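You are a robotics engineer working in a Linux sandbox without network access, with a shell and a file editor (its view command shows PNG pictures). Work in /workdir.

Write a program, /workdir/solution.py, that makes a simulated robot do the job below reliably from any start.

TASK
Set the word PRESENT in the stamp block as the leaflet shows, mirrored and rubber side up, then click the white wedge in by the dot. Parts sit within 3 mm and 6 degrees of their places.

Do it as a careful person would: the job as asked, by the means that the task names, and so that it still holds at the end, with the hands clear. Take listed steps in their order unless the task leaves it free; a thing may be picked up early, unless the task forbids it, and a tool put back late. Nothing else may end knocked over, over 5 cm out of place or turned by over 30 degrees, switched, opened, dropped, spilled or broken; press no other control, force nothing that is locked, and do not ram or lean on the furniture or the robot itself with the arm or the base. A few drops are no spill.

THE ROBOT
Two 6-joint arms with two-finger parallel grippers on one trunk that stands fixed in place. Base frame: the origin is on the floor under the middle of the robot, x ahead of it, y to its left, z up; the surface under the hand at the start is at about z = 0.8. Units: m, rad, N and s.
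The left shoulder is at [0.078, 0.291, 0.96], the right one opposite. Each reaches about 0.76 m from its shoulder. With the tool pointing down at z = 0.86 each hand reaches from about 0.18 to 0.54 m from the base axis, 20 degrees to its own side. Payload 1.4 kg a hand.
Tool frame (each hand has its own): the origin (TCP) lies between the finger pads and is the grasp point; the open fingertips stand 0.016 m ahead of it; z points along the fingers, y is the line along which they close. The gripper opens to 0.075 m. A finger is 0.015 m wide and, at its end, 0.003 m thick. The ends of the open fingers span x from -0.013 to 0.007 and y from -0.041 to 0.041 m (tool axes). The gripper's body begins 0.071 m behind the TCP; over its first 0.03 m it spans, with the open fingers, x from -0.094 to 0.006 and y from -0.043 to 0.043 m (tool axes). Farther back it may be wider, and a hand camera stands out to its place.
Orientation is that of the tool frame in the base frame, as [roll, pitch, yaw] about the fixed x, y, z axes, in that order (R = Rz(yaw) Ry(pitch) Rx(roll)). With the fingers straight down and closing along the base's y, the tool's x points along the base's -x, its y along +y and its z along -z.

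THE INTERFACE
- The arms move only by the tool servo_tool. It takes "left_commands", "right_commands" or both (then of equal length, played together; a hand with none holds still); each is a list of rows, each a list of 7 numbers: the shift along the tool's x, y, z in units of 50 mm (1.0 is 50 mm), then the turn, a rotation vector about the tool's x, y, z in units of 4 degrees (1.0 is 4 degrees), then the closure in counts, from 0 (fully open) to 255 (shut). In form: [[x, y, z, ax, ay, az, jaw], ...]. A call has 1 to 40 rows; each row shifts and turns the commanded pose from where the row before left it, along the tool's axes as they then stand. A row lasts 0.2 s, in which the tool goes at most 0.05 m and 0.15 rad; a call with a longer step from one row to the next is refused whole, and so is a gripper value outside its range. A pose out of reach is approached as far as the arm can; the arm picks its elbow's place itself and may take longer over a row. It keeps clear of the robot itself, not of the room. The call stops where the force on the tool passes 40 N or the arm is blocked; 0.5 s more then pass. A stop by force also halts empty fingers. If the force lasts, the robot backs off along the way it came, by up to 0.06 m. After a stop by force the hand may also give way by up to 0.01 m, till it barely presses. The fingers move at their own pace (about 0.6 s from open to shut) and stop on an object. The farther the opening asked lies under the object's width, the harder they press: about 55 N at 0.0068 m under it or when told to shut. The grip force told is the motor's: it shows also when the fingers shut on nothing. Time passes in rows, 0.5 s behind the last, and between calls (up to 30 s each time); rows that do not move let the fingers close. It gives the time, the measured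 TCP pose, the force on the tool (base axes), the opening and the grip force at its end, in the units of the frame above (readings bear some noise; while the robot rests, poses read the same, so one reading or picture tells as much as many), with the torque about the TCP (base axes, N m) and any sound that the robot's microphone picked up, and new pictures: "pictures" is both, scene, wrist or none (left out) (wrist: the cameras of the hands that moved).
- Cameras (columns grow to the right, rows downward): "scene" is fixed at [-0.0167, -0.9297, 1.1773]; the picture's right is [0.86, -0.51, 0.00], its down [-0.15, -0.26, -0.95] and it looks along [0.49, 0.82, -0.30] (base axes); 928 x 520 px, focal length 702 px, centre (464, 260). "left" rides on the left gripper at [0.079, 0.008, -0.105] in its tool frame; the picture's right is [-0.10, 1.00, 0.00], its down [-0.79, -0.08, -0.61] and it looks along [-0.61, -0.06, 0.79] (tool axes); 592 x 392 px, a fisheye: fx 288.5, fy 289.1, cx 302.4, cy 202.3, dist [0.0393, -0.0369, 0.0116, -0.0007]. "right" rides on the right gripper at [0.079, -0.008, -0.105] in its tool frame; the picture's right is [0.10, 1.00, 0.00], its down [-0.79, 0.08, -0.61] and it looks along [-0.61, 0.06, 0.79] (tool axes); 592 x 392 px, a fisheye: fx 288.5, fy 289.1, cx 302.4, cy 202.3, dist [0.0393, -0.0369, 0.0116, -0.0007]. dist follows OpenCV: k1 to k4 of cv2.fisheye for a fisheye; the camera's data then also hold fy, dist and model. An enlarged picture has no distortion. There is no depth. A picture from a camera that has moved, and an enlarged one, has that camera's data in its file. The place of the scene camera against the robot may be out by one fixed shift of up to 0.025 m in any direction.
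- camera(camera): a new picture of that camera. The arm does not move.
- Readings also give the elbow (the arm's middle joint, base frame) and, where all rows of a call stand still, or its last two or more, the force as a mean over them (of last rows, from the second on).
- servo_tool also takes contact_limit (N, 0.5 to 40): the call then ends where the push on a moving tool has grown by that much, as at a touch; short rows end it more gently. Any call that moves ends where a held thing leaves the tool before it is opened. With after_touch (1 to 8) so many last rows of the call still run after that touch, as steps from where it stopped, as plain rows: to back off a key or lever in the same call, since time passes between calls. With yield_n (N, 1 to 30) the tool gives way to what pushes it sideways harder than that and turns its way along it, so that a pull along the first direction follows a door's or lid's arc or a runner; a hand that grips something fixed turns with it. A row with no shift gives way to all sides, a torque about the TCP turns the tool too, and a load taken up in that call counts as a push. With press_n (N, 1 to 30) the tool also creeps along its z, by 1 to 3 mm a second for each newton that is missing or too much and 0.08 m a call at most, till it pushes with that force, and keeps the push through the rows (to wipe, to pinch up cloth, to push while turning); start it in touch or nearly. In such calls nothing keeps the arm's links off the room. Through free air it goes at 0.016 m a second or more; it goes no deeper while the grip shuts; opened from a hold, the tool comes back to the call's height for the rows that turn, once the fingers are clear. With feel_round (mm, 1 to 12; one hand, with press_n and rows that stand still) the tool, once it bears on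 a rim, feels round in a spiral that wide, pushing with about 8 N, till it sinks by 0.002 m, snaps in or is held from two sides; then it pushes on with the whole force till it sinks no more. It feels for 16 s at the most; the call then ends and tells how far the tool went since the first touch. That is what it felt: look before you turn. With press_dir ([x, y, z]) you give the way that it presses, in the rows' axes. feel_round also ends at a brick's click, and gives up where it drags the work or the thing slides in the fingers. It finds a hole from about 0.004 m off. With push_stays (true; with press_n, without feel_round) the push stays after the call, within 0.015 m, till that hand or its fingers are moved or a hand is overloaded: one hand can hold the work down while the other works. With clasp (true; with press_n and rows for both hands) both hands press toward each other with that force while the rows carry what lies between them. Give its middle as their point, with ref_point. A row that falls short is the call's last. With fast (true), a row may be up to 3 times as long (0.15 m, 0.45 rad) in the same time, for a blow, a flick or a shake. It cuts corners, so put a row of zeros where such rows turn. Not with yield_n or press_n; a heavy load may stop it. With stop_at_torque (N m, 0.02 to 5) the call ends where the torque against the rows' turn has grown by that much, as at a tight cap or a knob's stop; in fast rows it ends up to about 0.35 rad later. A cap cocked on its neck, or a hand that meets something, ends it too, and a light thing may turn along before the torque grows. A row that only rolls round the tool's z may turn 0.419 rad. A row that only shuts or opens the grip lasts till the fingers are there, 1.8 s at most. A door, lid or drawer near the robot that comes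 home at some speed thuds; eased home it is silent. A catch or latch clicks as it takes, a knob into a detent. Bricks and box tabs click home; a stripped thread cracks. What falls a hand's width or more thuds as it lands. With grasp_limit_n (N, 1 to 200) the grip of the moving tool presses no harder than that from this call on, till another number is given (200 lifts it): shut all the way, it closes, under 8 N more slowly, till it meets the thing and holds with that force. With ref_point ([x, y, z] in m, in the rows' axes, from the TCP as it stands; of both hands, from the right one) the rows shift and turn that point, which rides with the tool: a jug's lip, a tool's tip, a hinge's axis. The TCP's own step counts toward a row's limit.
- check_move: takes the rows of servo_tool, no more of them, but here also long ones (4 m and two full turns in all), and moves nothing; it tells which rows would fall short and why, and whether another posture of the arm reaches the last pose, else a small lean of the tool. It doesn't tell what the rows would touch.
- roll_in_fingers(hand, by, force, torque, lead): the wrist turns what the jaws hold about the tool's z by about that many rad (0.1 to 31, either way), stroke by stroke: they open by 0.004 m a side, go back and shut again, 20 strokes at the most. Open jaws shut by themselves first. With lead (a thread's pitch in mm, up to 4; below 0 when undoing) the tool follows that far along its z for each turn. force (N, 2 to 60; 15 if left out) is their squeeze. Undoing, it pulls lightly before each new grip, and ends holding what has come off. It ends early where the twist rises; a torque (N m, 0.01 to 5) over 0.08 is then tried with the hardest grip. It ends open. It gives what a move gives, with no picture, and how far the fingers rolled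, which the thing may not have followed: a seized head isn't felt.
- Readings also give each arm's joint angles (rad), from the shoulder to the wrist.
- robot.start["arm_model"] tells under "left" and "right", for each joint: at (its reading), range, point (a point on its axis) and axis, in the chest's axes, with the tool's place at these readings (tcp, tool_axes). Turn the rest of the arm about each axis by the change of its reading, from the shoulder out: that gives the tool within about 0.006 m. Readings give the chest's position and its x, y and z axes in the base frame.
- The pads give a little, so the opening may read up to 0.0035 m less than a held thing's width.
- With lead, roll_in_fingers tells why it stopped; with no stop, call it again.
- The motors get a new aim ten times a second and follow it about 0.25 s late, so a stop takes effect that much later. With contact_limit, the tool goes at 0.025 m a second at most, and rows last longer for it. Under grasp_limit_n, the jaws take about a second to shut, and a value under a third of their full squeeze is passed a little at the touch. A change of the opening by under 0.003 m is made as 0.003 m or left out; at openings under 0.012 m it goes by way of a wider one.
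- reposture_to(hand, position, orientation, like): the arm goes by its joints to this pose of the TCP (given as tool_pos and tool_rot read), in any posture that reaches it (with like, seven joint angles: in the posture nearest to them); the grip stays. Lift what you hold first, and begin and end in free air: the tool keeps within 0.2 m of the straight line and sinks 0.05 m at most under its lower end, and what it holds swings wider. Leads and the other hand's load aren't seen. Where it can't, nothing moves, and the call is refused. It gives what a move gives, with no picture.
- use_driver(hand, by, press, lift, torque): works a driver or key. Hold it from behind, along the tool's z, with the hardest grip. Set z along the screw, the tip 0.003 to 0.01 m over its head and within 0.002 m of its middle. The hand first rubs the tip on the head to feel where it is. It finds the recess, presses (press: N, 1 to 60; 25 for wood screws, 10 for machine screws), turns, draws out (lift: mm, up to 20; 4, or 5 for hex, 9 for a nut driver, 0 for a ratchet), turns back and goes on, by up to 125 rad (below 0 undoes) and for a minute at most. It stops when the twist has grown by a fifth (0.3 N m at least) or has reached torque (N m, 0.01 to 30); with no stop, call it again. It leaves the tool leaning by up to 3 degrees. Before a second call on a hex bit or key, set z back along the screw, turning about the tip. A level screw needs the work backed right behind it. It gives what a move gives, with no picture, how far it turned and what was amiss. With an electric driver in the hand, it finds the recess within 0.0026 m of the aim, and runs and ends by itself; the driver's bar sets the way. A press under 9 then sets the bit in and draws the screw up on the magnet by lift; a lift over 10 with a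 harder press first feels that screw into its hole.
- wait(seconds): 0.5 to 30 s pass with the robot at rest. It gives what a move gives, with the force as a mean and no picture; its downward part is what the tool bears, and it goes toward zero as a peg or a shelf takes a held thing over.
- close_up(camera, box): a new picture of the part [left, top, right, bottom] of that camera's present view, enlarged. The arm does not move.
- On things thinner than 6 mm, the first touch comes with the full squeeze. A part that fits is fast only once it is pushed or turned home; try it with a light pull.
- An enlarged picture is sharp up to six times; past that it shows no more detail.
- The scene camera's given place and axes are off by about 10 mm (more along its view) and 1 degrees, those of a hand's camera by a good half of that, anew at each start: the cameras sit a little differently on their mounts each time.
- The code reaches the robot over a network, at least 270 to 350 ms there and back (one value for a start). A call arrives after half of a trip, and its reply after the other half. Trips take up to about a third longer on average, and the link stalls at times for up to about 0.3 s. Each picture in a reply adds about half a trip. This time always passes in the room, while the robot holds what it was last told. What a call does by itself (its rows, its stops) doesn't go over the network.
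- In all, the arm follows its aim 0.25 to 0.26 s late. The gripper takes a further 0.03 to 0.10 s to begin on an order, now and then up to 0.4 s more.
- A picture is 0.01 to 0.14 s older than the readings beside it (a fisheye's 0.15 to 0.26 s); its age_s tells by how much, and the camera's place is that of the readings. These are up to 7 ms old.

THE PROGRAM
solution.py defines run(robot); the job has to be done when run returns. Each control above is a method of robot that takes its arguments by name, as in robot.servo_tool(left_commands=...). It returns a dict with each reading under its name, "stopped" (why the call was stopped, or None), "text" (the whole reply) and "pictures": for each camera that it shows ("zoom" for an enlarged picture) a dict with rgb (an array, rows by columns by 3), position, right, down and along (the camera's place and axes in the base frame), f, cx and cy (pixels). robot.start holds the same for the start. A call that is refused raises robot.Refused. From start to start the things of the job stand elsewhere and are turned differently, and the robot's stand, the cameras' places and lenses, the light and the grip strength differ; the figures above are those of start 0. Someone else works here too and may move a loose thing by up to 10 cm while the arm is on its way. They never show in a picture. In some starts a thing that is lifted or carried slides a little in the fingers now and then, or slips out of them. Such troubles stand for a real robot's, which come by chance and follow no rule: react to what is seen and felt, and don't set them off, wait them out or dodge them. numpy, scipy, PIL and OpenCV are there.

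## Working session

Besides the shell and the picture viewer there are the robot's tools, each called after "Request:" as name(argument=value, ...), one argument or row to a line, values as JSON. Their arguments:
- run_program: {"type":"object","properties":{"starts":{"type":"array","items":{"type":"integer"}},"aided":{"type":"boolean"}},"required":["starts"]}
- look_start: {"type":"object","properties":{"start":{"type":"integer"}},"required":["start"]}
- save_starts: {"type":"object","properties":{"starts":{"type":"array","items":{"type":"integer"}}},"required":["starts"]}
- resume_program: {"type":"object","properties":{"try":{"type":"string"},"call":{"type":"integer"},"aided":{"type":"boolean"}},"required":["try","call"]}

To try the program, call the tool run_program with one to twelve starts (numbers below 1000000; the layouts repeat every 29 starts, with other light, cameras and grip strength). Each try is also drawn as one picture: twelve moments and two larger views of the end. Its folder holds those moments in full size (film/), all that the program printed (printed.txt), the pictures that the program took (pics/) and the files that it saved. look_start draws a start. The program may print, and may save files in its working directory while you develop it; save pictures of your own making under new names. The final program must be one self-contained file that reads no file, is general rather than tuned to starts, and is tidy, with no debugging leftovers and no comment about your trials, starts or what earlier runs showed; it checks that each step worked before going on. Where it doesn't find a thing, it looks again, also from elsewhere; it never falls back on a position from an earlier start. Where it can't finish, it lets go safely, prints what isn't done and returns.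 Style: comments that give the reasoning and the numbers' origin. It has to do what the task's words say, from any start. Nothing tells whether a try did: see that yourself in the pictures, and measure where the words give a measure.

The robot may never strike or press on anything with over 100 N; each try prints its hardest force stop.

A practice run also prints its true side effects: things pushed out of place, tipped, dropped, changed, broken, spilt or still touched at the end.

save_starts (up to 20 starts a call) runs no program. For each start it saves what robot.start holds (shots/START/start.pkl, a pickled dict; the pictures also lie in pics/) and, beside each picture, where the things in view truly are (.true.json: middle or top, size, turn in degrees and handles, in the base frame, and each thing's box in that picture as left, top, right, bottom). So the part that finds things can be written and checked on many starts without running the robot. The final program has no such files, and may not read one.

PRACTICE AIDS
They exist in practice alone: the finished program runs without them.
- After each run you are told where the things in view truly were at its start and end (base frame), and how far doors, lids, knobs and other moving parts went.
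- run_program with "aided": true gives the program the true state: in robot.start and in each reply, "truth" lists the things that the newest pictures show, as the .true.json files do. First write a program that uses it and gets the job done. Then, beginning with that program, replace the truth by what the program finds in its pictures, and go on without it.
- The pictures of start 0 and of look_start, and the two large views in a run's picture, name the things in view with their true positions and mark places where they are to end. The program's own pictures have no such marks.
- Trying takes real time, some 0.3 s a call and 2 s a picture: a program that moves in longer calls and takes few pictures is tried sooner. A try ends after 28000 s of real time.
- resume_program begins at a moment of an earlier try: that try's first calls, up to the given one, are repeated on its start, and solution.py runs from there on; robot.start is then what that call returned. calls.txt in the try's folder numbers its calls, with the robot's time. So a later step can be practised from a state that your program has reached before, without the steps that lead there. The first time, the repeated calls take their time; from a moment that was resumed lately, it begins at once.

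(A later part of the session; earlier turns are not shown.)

Request:
run_program(
  starts=[6,10,13,15,16,19,22,23,24,26,27,28],
  aided=true,
)

```text
start 6: the program ran to its end; ended at 1305 s after 625 calls; force stops 1, the hardest at 40 N; side effects: none; picture: runs/012_start6/film.png
truly, at the start (base frame, m): orange letter stamp middle [0.498, -0.18, 0.821], turned 68.0 degrees; blue letter stamp middle [0.613, -0.271, 0.821], turned -151.0 degrees; red letter stamp middle [0.424, -0.1, 0.821], turned 136.0 degrees; green letter stamp middle [0.423, -0.284, 0.821], turned 75.0 degrees; red letter stamp middle [0.543, 0.138, 0.821], turned 57.0 degrees; yellow letter stamp middle [0.47, 0.001, 0.821], turned -130.0 degrees; teal letter stamp middle [0.507, 0.099, 0.821], turned 152.0 degrees; locking wedge middle [0.572, -0.212, 0.816], turned -32.0 degrees; stamp leaflet middle [0.501, -0.543, 0.933], turned -95.0 degrees; purple letter stamp middle [0.465, 0.13, 0.821], turned -78.0 degrees; pink letter stamp middle [0.463, -0.06, 0.821], turned -95.0 degrees; type board middle [0.525, -0.06, 0.808], turned -90.0 degrees; stamp block middle [0.555, -0.06, 0.821], turned -90.0 degrees
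truly, at the end (base frame, m): orange letter stamp middle [0.537, 0.0, 0.835], turned -92.0 degrees; blue letter stamp middle [0.536, -0.02, 0.835], turned -92.0 degrees; red letter stamp middle [0.535, -0.069, 0.835], turned -92.0 degrees; green letter stamp middle [0.535, -0.054, 0.835], turned -92.0 degrees; red letter stamp middle [0.536, -0.038, 0.835], turned -92.0 degrees; yellow letter stamp middle [0.534, -0.087, 0.835], turned -92.0 degrees; teal letter stamp middle [0.534, -0.105, 0.835], turned -92.0 degrees; locking wedge middle [0.533, -0.121, 0.835], turned -92.0 degrees; stamp block middle [0.535, -0.06, 0.821], turned -92.0 degrees; type board middle [0.506, -0.059, 0.808], turned -92.0 degrees; pink letter stamp middle [0.445, -0.058, 0.821], turned -96.0 degrees; felt pen cap middle [0.716, -0.27, 0.806], turned -6.0 degrees; felt pen middle [0.709, -0.323, 0.806], turned -6.0 degrees; purple letter stamp middle [0.453, 0.133, 0.821], turned -80.0 degrees; gesso jar middle [0.738, 0.072, 0.843], turned -90.0 degrees; gesso jar lid middle [0.688, 0.152, 0.807], turned -90.0 degrees
n follow
    self.send([*commands[1:-1], *self.between(*commands[-2:], 0.008), commands[-1]])
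    ~~~~~~~~~^^^^^^^^^^^^^^^^^^^^^^^^^^^^^^^^^^^^^^^^^^^^^^^^^^^^^^^^^^^^^^^^^^^^^^^
  File "solution.py", line 1188, in send
    self.read(self.robot.servo_tool(**{f"{self.side}_commands": self.rows(batch)}, **options))
              ~~~~~~~~~~~~~~~~~~~~~^^^^^^^^^^^^^^^^^^^^^^^^^^^^^^^^^^^^^^^^^^^^^^^^^^^^^^^^^^
  File "/workdir/rec.py", line 31, in g
    if NOW[1]>LIMIT[0]: raise RuntimeError('dev time limit')
                        ^^^^^^^^^^^^^^^^^^^^^^^^^^^^^^^^^^^^
RuntimeError: dev time limit

RuntimeError: dev time limit
real 2524 s, cpu 393 s, 369 MB

start 10: the program ran to its end; ended at 909 s after 494 calls; force stops 0; side effects: none; picture: runs/012_start10/film.png
truly, at the start (base frame, m): orange letter stamp middle [0.47, -0.145, 0.821], turned -82.0 degrees; blue letter stamp middle [0.559, -0.239, 0.821], turned 54.0 degrees; red letter stamp middle [0.414, -0.116, 0.821], turned -41.0 degrees; green letter stamp middle [0.384, -0.269, 0.811], turned 18.0 degrees; red letter stamp middle [0.492, 0.219, 0.821], turned 85.0 degrees; yellow letter stamp middle [0.356, 0.028, 0.812], turned -27.0 degrees; teal letter stamp middle [0.47, 0.125, 0.821], turned -97.0 degrees; locking wedge middle [0.516, -0.14, 0.816], turned -130.0 degrees; stamp leaflet middle [0.448, -0.531, 0.933], turned -85.0 degrees; purple letter stamp middle [0.415, 0.18, 0.821], turned -78.0 degrees; pink letter stamp middle [0.413, -0.01, 0.821], turned -95.0 degrees; type board middle [0.475, -0.01, 0.808], turned -90.0 degrees; stamp block middle [0.505, -0.01, 0.821], turned -90.0 degrees; gesso jar lid middle [0.638, 0.202, 0.807], turned -90.0 degrees; round brush middle [0.44, -0.785, 0.804], turned 95.0 degrees; gesso jar middle [0.688, 0.122, 0.843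], turned -90.0 degrees
truly, at the end (base frame, m): orange letter stamp middle [0.506, 0.05, 0.835], turned -90.0 degrees; blue letter stamp middle [0.507, 0.031, 0.835], turned -90.0 degrees; red letter stamp middle [0.507, 0.012, 0.835], turned -90.0 degrees; green letter stamp middle [0.506, -0.003, 0.835], turned -90.0 degrees; red letter stamp middle [0.506, -0.019, 0.835], turned -90.0 degrees; yellow letter stamp middle [0.506, -0.036, 0.835], turned -90.0 degrees; teal letter stamp middle [0.507, -0.054, 0.835], turned -90.0 degrees; locking wedge middle [0.506, -0.071, 0.833], turned -90.0 degrees; purple letter stamp middle [0.416, 0.18, 0.821], turned -78.0 degrees; stamp leaflet middle [0.448, -0.531, 0.933], turned -85.0 degrees; pink letter stamp middle [0.414, -0.01, 0.821], turned -95.0 degrees
[494 909]   follow [ 5.  8.  3.  1. -4.  4.] [-1. -4.  6. -3. -1. -1.] True True
real 1881 s, cpu 144 s, 371 MB

start 13: the program ran to its end; ended at 598 s after 380 calls; force stops 0; side effects: none; picture: runs/012_start13/film.png
truly, at the start (base frame, m): orange letter stamp middle [0.404, -0.179, 0.821], turned -177.0 degrees; blue letter stamp middle [0.448, -0.256, 0.821], turned -4.0 degrees; red letter stamp middle [0.333, -0.121, 0.821], turned 62.0 degrees; green letter stamp middle [0.321, -0.232, 0.821], turned -166.0 degrees; red letter stamp middle [0.45, 0.166, 0.821], turned 104.0 degrees; yellow letter stamp middle [0.385, -0.004, 0.821], turned 144.0 degrees; teal letter stamp middle [0.401, 0.044, 0.821], turned 130.0 degrees; locking wedge middle [0.513, -0.166, 0.816], turned 122.0 degrees; purple letter stamp middle [0.365, 0.13, 0.821], turned -78.0 degrees; pink letter stamp middle [0.363, -0.06, 0.821],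 turned -95.0 degrees; type board middle [0.425, -0.06, 0.808], turned -90.0 degrees; stamp block middle [0.455, -0.06, 0.821], turned -90.0 degrees; stamp leaflet middle [0.41, -0.518, 0.933], turned -90.0 degrees; gesso jar lid middle [0.588, 0.152, 0.807], turned -90.0 degrees; felt pen cap middle [0.616, -0.27, 0.806], turned -6.0 degrees; felt pen middle [0.609, -0.323, 0.806], turned -6.0 degrees
truly, at the end (base frame, m): orange letter stamp middle [0.455, 0.0, 0.835], turned -90.0 degrees; blue letter stamp middle [0.456, -0.019, 0.835], turned 90.0 degrees; red letter stamp middle [0.455, -0.038, 0.835], turned -90.0 degrees; green letter stamp middle [0.456, -0.053, 0.835], turned -90.0 degrees; red letter stamp middle [0.455, -0.069, 0.835], turned -90.0 degrees; yellow letter stamp middle [0.455, -0.086, 0.835], turned -90.0 degrees; teal letter stamp middle [0.455, -0.104, 0.835], turned -90.0 degrees; locking wedge middle [0.455, -0.121, 0.833], turned 90.0 degrees; stamp leaflet middle [0.41, -0.518, 0.933], turned -90.0 degrees; purple letter stamp middle [0.365, 0.13, 0.821], turned -78.0 degrees; pink letter stamp middle [0.363, -0.06, 0.821], turned -95.0 degrees; type board middle [0.425, -0.06, 0.808], turned -90.0 degrees; stamp block middle [0.455, -0.06, 0.821], turned -90.0 degrees; felt pen middle [0.609, -0.323, 0.806], turned -6.0 degrees; felt pen cap middle [0.616, -0.27, 0.806], turned -6.0 degrees
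[380 598]   follow [-4. -5. -6. -2. -1. -2.] [-1.  1. -3. -2.  2. -2.] True True
real 1369 s, cpu 112 s, 371 MB

start 15: the program ran to its end; ended at 716 s after 408 calls; force stops 0; side effects: none; picture: runs/012_start15/film.png
truly, at the start (base frame, m): orange letter stamp middle [0.42, -0.045, 0.821], turned -82.0 degrees; blue letter stamp middle [0.558, -0.058, 0.811], turned -79.0 degrees; red letter stamp middle [0.397, 0.013, 0.821], turned -106.0 degrees; green letter stamp middle [0.399, -0.081, 0.821], turned 108.0 degrees; red letter stamp middle [0.49, 0.244, 0.821], turned -53.0 degrees; yellow letter stamp middle [0.356, 0.125, 0.821], turned -1.0 degrees; teal letter stamp middle [0.42, 0.225, 0.821], turned -97.0 degrees; locking wedge middle [0.485, -0.042, 0.819], turned -86.0 degrees; purple letter stamp middle [0.365, 0.28, 0.821], turned -78.0 degrees; stamp leaflet middle [0.394, -0.392, 0.933], turned -86.0 degrees; pink letter stamp middle [0.363, 0.09, 0.821], turned -95.0 degrees; type board middle [0.425, 0.09, 0.808], turned -90.0 degrees; stamp block middle [0.455, 0.09, 0.821], turned -90.0 degrees; round brush middle [0.39, -0.685, 0.804], turned 95.0 degrees; gesso jar lid middle [0.588, 0.302, 0.807], turned -90.0 degrees; gesso jar middle [0.638, 0.222, 0.843], turned -90.0 degrees
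truly, at the end (base frame, m): orange letter stamp middle [0.456, 0.149, 0.835], turned -90.0 degrees; blue letter stamp middle [0.456, 0.13, 0.835], turned -90.0 degrees; red letter stamp middle [0.456, 0.08, 0.835], turned -90.0 degrees; green letter stamp middle [0.456, 0.096, 0.835], turned -90.0 degrees; red letter stamp middle [0.456, 0.111, 0.835], turned -90.0 degrees; yellow letter stamp middle [0.456, 0.063, 0.835], turned -90.0 degrees; teal letter stamp middle [0.456, 0.045, 0.835], turned -90.0 degrees; locking wedge middle [0.456, 0.028, 0.833], turned -90.0 degrees; stamp leaflet middle [0.394, -0.392, 0.933], turned -86.0 degrees; purple letter stamp middle [0.365, 0.28, 0.821], turned -78.0 degrees; pink letter stamp middle [0.364, 0.09, 0.821], turned -95.0 degrees; type board middle [0.426, 0.09, 0.808], turned -90.0 degrees; stamp block middle [0.456, 0.089, 0.821], turned -90.0 degrees; gesso jar lid middle [0.588, 0.302, 0.807], turned -90.0 degrees
[408 716]   follow [-5. -8. -6.  5.  1. -3.] [-1. -2. -4.  1. -1.  1.] True True
real 1512 s, cpu 114 s, 371 MB

start 16: the program ran to its end; ended at 747 s after 451 calls; force stops 0; side effects: none; picture: runs/012_start16/film.png
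truly, at the start (base frame, m): orange letter stamp middle [0.47, -0.245, 0.821], turned -82.0 degrees; blue letter stamp middle [0.487, -0.299, 0.821], turned 121.0 degrees; red letter stamp middle [0.447, -0.202, 0.821], turned 142.0 degrees; green letter stamp middle [0.395, -0.353, 0.812], turned -54.0 degrees; red letter stamp middle [0.536, 0.091, 0.821], turned -56.0 degrees; yellow letter stamp middle [0.375, 0.007, 0.821], turned 5.0 degrees; teal letter stamp middle [0.469, 0.052, 0.821], turned -95.0 degrees; locking wedge middle [0.571, -0.277, 0.816], turned -168.0 degrees; stamp leaflet middle [0.474, -0.624, 0.933], turned -91.0 degrees; purple letter stamp middle [0.415, 0.08, 0.821], turned -78.0 degrees; index card middle [0.6, 0.51, 0.801], turned -88.0 degrees; gesso jar lid middle [0.638, 0.102, 0.807], turned -90.0 degrees
truly, at the end (base frame, m): orange letter stamp middle [0.506, -0.05, 0.835], turned -90.0 degrees; blue letter stamp middle [0.506, -0.069, 0.835], turned -90.0 degrees; red letter stamp middle [0.506, -0.119, 0.835], turned -90.0 degrees; green letter stamp middle [0.506, -0.103, 0.835], turned -90.0 degrees; red letter stamp middle [0.506, -0.088, 0.835], turned -90.0 degrees; yellow letter stamp middle [0.506, -0.136, 0.835], turned -90.0 degrees; teal letter stamp middle [0.506, -0.154, 0.835], turned -90.0 degrees; locking wedge middle [0.506, -0.171, 0.833], turned -90.0 degrees; pink letter stamp middle [0.413, -0.11, 0.821], turned -95.0 degrees; purple letter stamp middle [0.415, 0.08, 0.821], turned -78.0 degrees; type board middle [0.475, -0.11, 0.808], turned -90.0 degrees; stamp leaflet middle [0.474, -0.624, 0.933], turned -91.0 degrees; stamp block middle [0.506, -0.109, 0.821], turned -90.0 degrees
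truly, parts that move: journal cover turns from 0 (shut) to 180 (open) degrees: 180 at the start, 180 to 180 on the way, 180 at the end
[451 747]   follow [  4. -11.   2.  -4.  -7.   4.] [-2.  0. -4. -0.  1. -2.] True True
real 1634 s, cpu 153 s, 371 MB

start 19: the program ran to its end; ended at 866 s after 506 calls; force stops 0; side effects: none; picture: runs/012_start19/film.png
truly, at the start (base frame, m): orange letter stamp middle [0.435, -0.139, 0.821], turned 41.0 degrees; blue letter stamp middle [0.49, -0.261, 0.81], turned -31.0 degrees; red letter stamp middle [0.393, -0.086, 0.821], turned 12.0 degrees; green letter stamp middle [0.306, -0.238, 0.812], turned -13.0 degrees; red letter stamp middle [0.488, 0.202, 0.821], turned 111.0 degrees; yellow letter stamp middle [0.388, 0.031, 0.821], turned 171.0 degrees; teal letter stamp middle [0.437, 0.112, 0.821], turned -2.0 degrees; locking wedge middle [0.513, -0.15, 0.816], turned -139.0 degrees; purple letter stamp middle [0.365, 0.18, 0.821], turned -78.0 degrees; stamp leaflet middle [0.44, -0.519, 0.933], turned -93.0 degrees; pink letter stamp middle [0.363, -0.01, 0.821], turned -95.0 degrees; felt pen middle [0.609, -0.273, 0.806], turned -6.0 degrees; type board middle [0.425, -0.01, 0.808], turned -90.0 degrees; stamp block middle [0.455, -0.01, 0.821], turned -90.0 degrees; felt pen cap middle [0.616, -0.22, 0.806], turned -6.0 degrees; crumpled paper towel middle [0.633, -0.509, 0.818], its own corners [[0.614, -0.477, 0.804], [0.605, -0.525, 0.809], [0.67, -0.519, 0.804], [0.673, -0.489, 0.824]], 41% lying open
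truly, at the end (base frame, m): orange letter stamp middle [0.456, 0.051, 0.835], turned -90.0 degrees; blue letter stamp middle [0.456, 0.031, 0.835], turned -90.0 degrees; red letter stamp middle [0.456, 0.013, 0.835], turned -90.0 degrees; green letter stamp middle [0.456, -0.003, 0.835], turned -90.0 degrees; red letter stamp middle [0.456, -0.018, 0.835], turned -90.0 degrees; yellow letter stamp middle [0.456, -0.036, 0.835], turned -90.0 degrees; teal letter stamp middle [0.456, -0.054, 0.835], turned -90.0 degrees; locking wedge middle [0.456, -0.07, 0.833], turned -90.0 degrees; purple letter stamp middle [0.365, 0.18, 0.821], turned -78.0 degrees; stamp leaflet middle [0.44, -0.519, 0.933], turned -93.0 degrees; pink letter stamp middle [0.363, -0.01, 0.821], turned -95.0 degrees; gesso jar lid middle [0.588, 0.202, 0.807], turned -90.0 degrees; felt pen middle [0.609, -0.273, 0.806], turned -6.0 degrees; type board middle [0.425, -0.009, 0.808], turned -90.0 degrees; stamp block middle [0.456, -0.009, 0.821], turned -90.0 degrees
[506 866]   follow [ -5. -14.   5.  -4.  -2.   1.] [ 0. -7.  2. -3. -1.  1.] True True
real 1848 s, cpu 157 s, 371 MB

start 22: the program ran to its end; ended at 761 s after 459 calls; force stops 0; side effects: none; picture: runs/012_start22/film.png
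truly, at the start (base frame, m): orange letter stamp middle [0.478, -0.057, 0.821], turned -46.0 degrees; blue letter stamp middle [0.579, -0.154, 0.812], turned -83.0 degrees; red letter stamp middle [0.4, 0.043, 0.821], turned -130.0 degrees; green letter stamp middle [0.438, -0.104, 0.821], turned 102.0 degrees; red letter stamp middle [0.557, 0.35, 0.811], turned -173.0 degrees; yellow letter stamp middle [0.391, 0.125, 0.821], turned -180.0 degrees; teal letter stamp middle [0.47, 0.225, 0.821], turned -97.0 degrees; locking wedge middle [0.544, -0.066, 0.816], turned 50.0 degrees; stamp leaflet middle [0.497, -0.4, 0.933], turned -86.0 degrees; purple letter stamp middle [0.415, 0.28, 0.821], turned -78.0 degrees; pink letter stamp middle [0.413, 0.09, 0.821], turned -95.0 degrees; type board middle [0.475, 0.09, 0.808], turned -90.0 degrees; stamp block middle [0.505, 0.09, 0.821], turned -90.0 degrees; felt pen middle [0.659, -0.173, 0.806], turned -6.0 degrees; crumpled paper towel middle [0.683, -0.409, 0.818], its own corners [[0.664, -0.377, 0.804], [0.655, -0.425, 0.809], [0.72, -0.419, 0.804], [0.723, -0.389, 0.824]], 41% lying open; gesso jar lid middle [0.638, 0.302, 0.807], turned -90.0 degrees
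truly, at the end (base frame, m): orange letter stamp middle [0.506, 0.149, 0.835], turned -90.0 degrees; blue letter stamp middle [0.505, 0.13, 0.835], turned 90.0 degrees; red letter stamp middle [0.506, 0.111, 0.835], turned -90.0 degrees; green letter stamp middle [0.506, 0.096, 0.835], turned -90.0 degrees; red letter stamp middle [0.506, 0.08, 0.835], turned -90.0 degrees; yellow letter stamp middle [0.505, 0.063, 0.835], turned -90.0 degrees; teal letter stamp middle [0.505, 0.045, 0.835], turned -89.0 degrees; locking wedge middle [0.506, 0.028, 0.833], turned 90.0 degrees; purple letter stamp middle [0.415, 0.28, 0.821], turned -78.0 degrees; stamp leaflet middle [0.497, -0.4, 0.933], turned -86.0 degrees; pink letter stamp middle [0.413, 0.09, 0.821], turned -95.0 degrees; type board middle [0.475, 0.09, 0.808], turned -90.0 degrees; stamp block middle [0.506, 0.09, 0.821], turned -90.0 degrees
[459 761]   follow [-4. -6. -6.  3. -2. -5.] [ -0.   2. -10.   5.   2.  -0.] True True
real 1602 s, cpu 127 s, 371 MB

start 23: the program ran to its end; ended at 1302 s after 719 calls; force stops 0; side effects: none; picture: runs/012_start23/film.png
truly, at the start (base frame, m): orange letter stamp middle [0.509, -0.204, 0.821], turned 40.0 degrees; blue letter stamp middle [0.538, -0.252, 0.821], turned -155.0 degrees; red letter stamp middle [0.464, -0.118, 0.821], turned 123.0 degrees; green letter stamp middle [0.43, -0.238, 0.821], turned -8.0 degrees; red letter stamp middle [0.607, 0.133, 0.821], turned -89.0 degrees; yellow letter stamp middle [0.445, -0.023, 0.821], turned 102.0 degrees; teal letter stamp middle [0.511, 0.109, 0.821], turned -136.0 degrees; locking wedge middle [0.561, -0.207, 0.816], turned 175.0 degrees; purple letter stamp middle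 [0.465, 0.13, 0.821], turned -78.0 degrees; stamp leaflet middle [0.532, -0.548, 0.933], turned -91.0 degrees; pink letter stamp middle [0.463, -0.06, 0.821], turned -95.0 degrees; type board middle [0.525, -0.06, 0.808], turned -90.0 degrees; stamp block middle [0.555, -0.06, 0.821], turned -90.0 degrees
truly, at the end (base frame, m): orange letter stamp middle [0.565, -0.009, 0.835], turned -90.0 degrees; blue letter stamp middle [0.564, -0.028, 0.835], turned -90.0 degrees; red letter stamp middle [0.565, -0.047, 0.835], turned -91.0 degrees; green letter stamp middle [0.565, -0.064, 0.835], turned -90.0 degrees; red letter stamp middle [0.454, 0.054, 0.821], turned 150.0 degrees; yellow letter stamp middle [0.455, -0.267, 0.821], turned 119.0 degrees; teal letter stamp middle [0.454, -0.004, 0.821], turned 150.0 degrees; locking wedge middle [0.454, -0.146, 0.819], turned -60.0 degrees; purple letter stamp middle [0.475, 0.122, 0.821], turned -78.0 degrees; pink letter stamp middle [0.473, -0.074, 0.821], turned -90.0 degrees; type board middle [0.535, -0.069, 0.808], turned -90.0 degrees; stamp block middle [0.565, -0.068, 0.821], turned -90.0 degrees; gesso jar lid middle [0.688, 0.152, 0.807], turned -90.0 degrees; gesso jar middle [0.738, 0.072, 0.843], turned -90.0 degrees; pen cap middle [0.777, 0.139, 0.807], turned 92.0 degrees; spare spray head middle [0.765, 0.17, 0.808], turned -94.0 degrees
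n follow
    self.send([*commands[1:-1], *self.between(*commands[-2:], 0.008), commands[-1]])
    ~~~~~~~~~^^^^^^^^^^^^^^^^^^^^^^^^^^^^^^^^^^^^^^^^^^^^^^^^^^^^^^^^^^^^^^^^^^^^^^^
  File "solution.py", line 1188, in send
    self.read(self.robot.servo_tool(**{f"{self.side}_commands": self.rows(batch)}, **options))
              ~~~~~~~~~~~~~~~~~~~~~^^^^^^^^^^^^^^^^^^^^^^^^^^^^^^^^^^^^^^^^^^^^^^^^^^^^^^^^^^
  File "/workdir/rec.py", line 31, in g
    if NOW[1]>LIMIT[0]: raise RuntimeError('dev time limit')
                        ^^^^^^^^^^^^^^^^^^^^^^^^^^^^^^^^^^^^
RuntimeError: dev time limit

RuntimeError: dev time limit
real 2412 s, cpu 208 s, 371 MB

start 24: the program ran to its end; ended at 1301 s after 798 calls; force stops 0; side effects: type n1 is still touched; picture: runs/012_start24/film.png
truly, at the start (base frame, m): orange letter stamp middle [0.47, -0.145, 0.821], turned -82.0 degrees; blue letter stamp middle [0.574, -0.171, 0.821], turned 179.0 degrees; red letter stamp middle [0.384, -0.106, 0.821], turned 148.0 degrees; green letter stamp middle [0.342, -0.218, 0.811], turned -75.0 degrees; red letter stamp middle [0.473, 0.234, 0.812], turned 178.0 degrees; yellow letter stamp middle [0.447, 0.039, 0.821], turned -77.0 degrees; teal letter stamp middle [0.478, 0.153, 0.821], turned 17.0 degrees; locking wedge middle [0.518, -0.126, 0.816], turned 103.0 degrees; purple letter stamp middle [0.415, 0.18, 0.821], turned -78.0 degrees; stamp leaflet middle [0.475, -0.486, 0.933], turned -99.0 degrees; pink letter stamp middle [0.413, -0.01, 0.821], turned -95.0 degrees; type board middle [0.475, -0.01, 0.808], turned -90.0 degrees; stamp block middle [0.505, -0.01, 0.821], turned -90.0 degrees; gesso jar lid middle [0.638, 0.202, 0.807],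 turned -90.0 degrees; gesso jar middle [0.688, 0.122, 0.843], turned -90.0 degrees; round brush middle [0.44, -0.785, 0.804], turned 95.0 degrees
truly, at the end (base frame, m): orange letter stamp middle [0.427, 0.114, 0.821], turned -166.0 degrees; blue letter stamp middle [0.503, 0.026, 0.851], turned -89.0 degrees; red letter stamp middle [0.382, -0.101, 0.821], turned 149.0 degrees; green letter stamp middle [0.342, -0.218, 0.811], turned -75.0 degrees; red letter stamp middle [0.471, 0.238, 0.812], turned -179.0 degrees; yellow letter stamp middle [0.443, 0.045, 0.821], turned -76.0 degrees; teal letter stamp middle [0.473, 0.159, 0.821], turned 18.0 degrees; locking wedge middle [0.516, -0.119, 0.816], turned 99.0 degrees; stamp block middle [0.5, -0.003, 0.825], turned -88.0 degrees; type board middle [0.471, -0.004, 0.808], turned -89.0 degrees; pink letter stamp middle [0.41, -0.005, 0.821], turned -94.0 degrees; purple letter stamp middle [0.41, 0.185, 0.821], turned -77.0 degrees; gesso jar middle [0.688, 0.122, 0.843], turned -90.0 degrees; gesso jar lid middle [0.638, 0.202, 0.807], turned -90.0 degrees; felt pen cap middle [0.666, -0.22, 0.806], turned -6.0 degrees; stamp leaflet middle [0.475, -0.486, 0.933], turned -99.0 degrees
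n follow
    self.send([*commands[1:-1], *self.between(*commands[-2:], 0.008), commands[-1]])
    ~~~~~~~~~^^^^^^^^^^^^^^^^^^^^^^^^^^^^^^^^^^^^^^^^^^^^^^^^^^^^^^^^^^^^^^^^^^^^^^^
  File "solution.py", line 1188, in send
    self.read(self.robot.servo_tool(**{f"{self.side}_commands": self.rows(batch)}, **options))
              ~~~~~~~~~~~~~~~~~~~~~^^^^^^^^^^^^^^^^^^^^^^^^^^^^^^^^^^^^^^^^^^^^^^^^^^^^^^^^^^
  File "/workdir/rec.py", line 31, in g
    if NOW[1]>LIMIT[0]: raise RuntimeError('dev time limit')
                        ^^^^^^^^^^^^^^^^^^^^^^^^^^^^^^^^^^^^
RuntimeError: dev time limit

RuntimeError: dev time limit
real 2461 s, cpu 161 s, 371 MB

start 26: the program ran to its end; ended at 1305 s after 566 calls; force stops 0; side effects: none; picture: runs/012_start26/film.png
truly, at the start (base frame, m): orange letter stamp middle [0.509, -0.097, 0.821], turned 80.0 degrees; blue letter stamp middle [0.548, -0.147, 0.821], turned 151.0 degrees; red letter stamp middle [0.453, 0.002, 0.821], turned -122.0 degrees; green letter stamp middle [0.443, -0.149, 0.821], turned -150.0 degrees; red letter stamp middle [0.557, 0.248, 0.821], turned -17.0 degrees; yellow letter stamp middle [0.428, 0.087, 0.821], turned -156.0 degrees; teal letter stamp middle [0.526, 0.18, 0.821], turned 15.0 degrees; locking wedge middle [0.593, -0.016, 0.811], turned 12.0 degrees; purple letter stamp middle [0.415, 0.23, 0.821], turned -78.0 degrees; stamp leaflet middle [0.478, -0.44, 0.933], turned -84.0 degrees; pink letter stamp middle [0.413, 0.04, 0.821], turned -95.0 degrees; type board middle [0.475, 0.04, 0.808], turned -90.0 degrees; stamp block middle [0.505, 0.04, 0.821], turned -90.0 degrees; gesso jar lid middle [0.638, 0.252, 0.807], turned -90.0 degrees; round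 brush middle [0.44, -0.735, 0.804], turned 95.0 degrees; gesso jar middle [0.688, 0.172, 0.843], turned -90.0 degrees
truly, at the end (base frame, m): orange letter stamp middle [0.505, 0.1, 0.835], turned -90.0 degrees; blue letter stamp middle [0.505, 0.081, 0.835], turned -90.0 degrees; red letter stamp middle [0.505, 0.031, 0.835], turned -90.0 degrees; green letter stamp middle [0.505, 0.047, 0.835], turned -90.0 degrees; red letter stamp middle [0.505, 0.062, 0.835], turned -90.0 degrees; yellow letter stamp middle [0.505, 0.013, 0.835], turned -90.0 degrees; teal letter stamp middle [0.505, -0.005, 0.835], turned -90.0 degrees; locking wedge middle [0.593, -0.016, 0.811], turned 0.0 degrees; stamp block middle [0.505, 0.04, 0.821], turned -90.0 degrees; type board middle [0.475, 0.04, 0.808], turned -90.0 degrees; gesso jar middle [0.688, 0.172, 0.843], turned -90.0 degrees; gesso jar lid middle [0.638, 0.252, 0.807], turned -90.0 degrees; purple letter stamp middle [0.415, 0.23, 0.821], turned -78.0 degrees; pink letter stamp middle [0.413, 0.04, 0.821], turned -95.0 degrees; pen cap middle [0.727, 0.239, 0.807], turned 92.0 degrees; spare spray head middle [0.715, 0.27, 0.808], turned -94.0 degrees
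n follow
    self.send([*commands[1:-1], *self.between(*commands[-2:], 0.008), commands[-1]])
    ~~~~~~~~~^^^^^^^^^^^^^^^^^^^^^^^^^^^^^^^^^^^^^^^^^^^^^^^^^^^^^^^^^^^^^^^^^^^^^^^
  File "solution.py", line 1188, in send
    self.read(self.robot.servo_tool(**{f"{self.side}_commands": self.rows(batch)}, **options))
              ~~~~~~~~~~~~~~~~~~~~~^^^^^^^^^^^^^^^^^^^^^^^^^^^^^^^^^^^^^^^^^^^^^^^^^^^^^^^^^^
  File "/workdir/rec.py", line 31, in g
    if NOW[1]>LIMIT[0]: raise RuntimeError('dev time limit')
                        ^^^^^^^^^^^^^^^^^^^^^^^^^^^^^^^^^^^^
RuntimeError: dev time limit

RuntimeError: dev time limit
real 2459 s, cpu 469 s, 371 MB

start 27: the program ran to its end; ended at 632 s after 383 calls; force stops 0; side effects: none; picture: runs/012_start27/film.png
truly, at the start (base frame, m): orange letter stamp middle [0.494, -0.264, 0.821], turned 175.0 degrees; blue letter stamp middle [0.468, -0.354, 0.812], turned -4.0 degrees; red letter stamp middle [0.388, -0.174, 0.821], turned 28.0 degrees; green letter stamp middle [0.378, -0.305, 0.821], turned 97.0 degrees; red letter stamp middle [0.511, 0.048, 0.821], turned 53.0 degrees; yellow letter stamp middle [0.385, -0.074, 0.821], turned 172.0 degrees; teal letter stamp middle [0.452, -0.01, 0.821], turned -61.0 degrees; locking wedge middle [0.513, -0.226, 0.816], turned 146.0 degrees; pink letter stamp middle [0.413, -0.11, 0.821], turned -95.0 degrees; type board middle [0.475, -0.11, 0.808], turned -90.0 degrees; stamp block middle [0.505, -0.11, 0.821], turned -90.0 degrees; purple letter stamp middle [0.415, 0.08, 0.821], turned -78.0 degrees; felt pen cap middle [0.666, -0.32, 0.806], turned -6.0 degrees; felt pen middle [0.659, -0.373, 0.806], turned -6.0 degrees; index card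 middle [0.6, 0.51, 0.801], turned -88.0 degrees; stamp leaflet middle [0.502, -0.598, 0.933], turned -88.0 degrees
truly, at the end (base frame, m): orange letter stamp middle [0.506, -0.05, 0.835], turned -90.0 degrees; red letter stamp middle [0.505, -0.119, 0.835], turned -90.0 degrees; green letter stamp middle [0.505, -0.103, 0.835], turned -90.0 degrees; red letter stamp middle [0.505, -0.088, 0.835], turned -90.0 degrees; yellow letter stamp middle [0.505, -0.137, 0.835], turned -90.0 degrees; teal letter stamp middle [0.505, -0.155, 0.835], turned -90.0 degrees; locking wedge middle [0.505, -0.171, 0.833], turned -90.0 degrees; pink letter stamp middle [0.413, -0.11, 0.821], turned -95.0 degrees; purple letter stamp middle [0.415, 0.08, 0.821], turned -78.0 degrees; type board middle [0.475, -0.11, 0.808], turned -90.0 degrees; stamp leaflet middle [0.502, -0.598, 0.933], turned -88.0 degrees; stamp block middle [0.505, -0.11, 0.821], turned -90.0 degrees
[383 632]   follow [-2. -2. -8.  0.  5. -2.] [ -2.   7. -14.   4.   2.  -2.] True True
real 1366 s, cpu 118 s, 371 MB

start 28: the program ran to its end; ended at 702 s after 397 calls; force stops 0; side effects: none; picture: runs/012_start28/film.png
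truly, at the start (base frame, m): orange letter stamp middle [0.493, -0.064, 0.821], turned -90.0 degrees; blue letter stamp middle [0.559, -0.136, 0.821], turned 52.0 degrees; red letter stamp middle [0.405, -0.031, 0.821], turned -59.0 degrees; green letter stamp middle [0.451, -0.094, 0.821], turned -23.0 degrees; red letter stamp middle [0.541, 0.235, 0.821], turned -165.0 degrees; yellow letter stamp middle [0.398, 0.193, 0.821], turned -153.0 degrees; teal letter stamp middle [0.501, 0.216, 0.821], turned 171.0 degrees; locking wedge middle [0.549, -0.06, 0.816], turned 42.0 degrees; felt pen middle [0.659, -0.173, 0.806], turned -6.0 degrees; felt pen cap middle [0.666, -0.12, 0.806], turned -6.0 degrees; purple letter stamp middle [0.415, 0.28, 0.821], turned -78.0 degrees; stamp leaflet middle [0.416, -0.422, 0.933], turned -89.0 degrees; bottom masking tape strip middle [0.759, -0.183, 0.81], its own corners [[0.747, -0.091, 0.81], [0.749, -0.275, 0.81], [0.772, -0.275, 0.81], [0.769, -0.091, 0.81]], 100% lying open; pink letter stamp middle [0.413, 0.09, 0.821], turned -95.0 degrees; stamp block middle [0.505, 0.09, 0.821], turned -90.0 degrees; type board middle [0.475, 0.09, 0.808], turned -90.0 degrees
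truly, at the end (base frame, m): orange letter stamp middle [0.506, 0.15, 0.835], turned -90.0 degrees; blue letter stamp middle [0.506, 0.13, 0.835], turned 90.0 degrees; red letter stamp middle [0.506, 0.081, 0.835], turned -90.0 degrees; green letter stamp middle [0.506, 0.096, 0.835], turned -90.0 degrees; red letter stamp middle [0.505, 0.112, 0.835], turned -90.0 degrees; yellow letter stamp middle [0.506, 0.063, 0.835], turned -90.0 degrees; teal letter stamp middle [0.506, 0.045, 0.835], turned -90.0 degrees; locking wedge middle [0.506, 0.029, 0.833], turned -90.0 degrees; stamp leaflet middle [0.416, -0.422, 0.933], turned -89.0 degrees; purple letter stamp middle [0.415, 0.28, 0.821], turned -78.0 degrees; pink letter stamp middle [0.413, 0.09, 0.821], turned -95.0 degrees; type board middle [0.475, 0.09, 0.808], turned -90.0 degrees; stamp block middle [0.506, 0.09, 0.821], turned -90.0 degrees
[397 702]   follow [ -2. -14.  10. -12.   1.   4.] [-0. -7.  9. -7. -1.  0.] True True
real 1417 s, cpu 101 s, 371 MB
```

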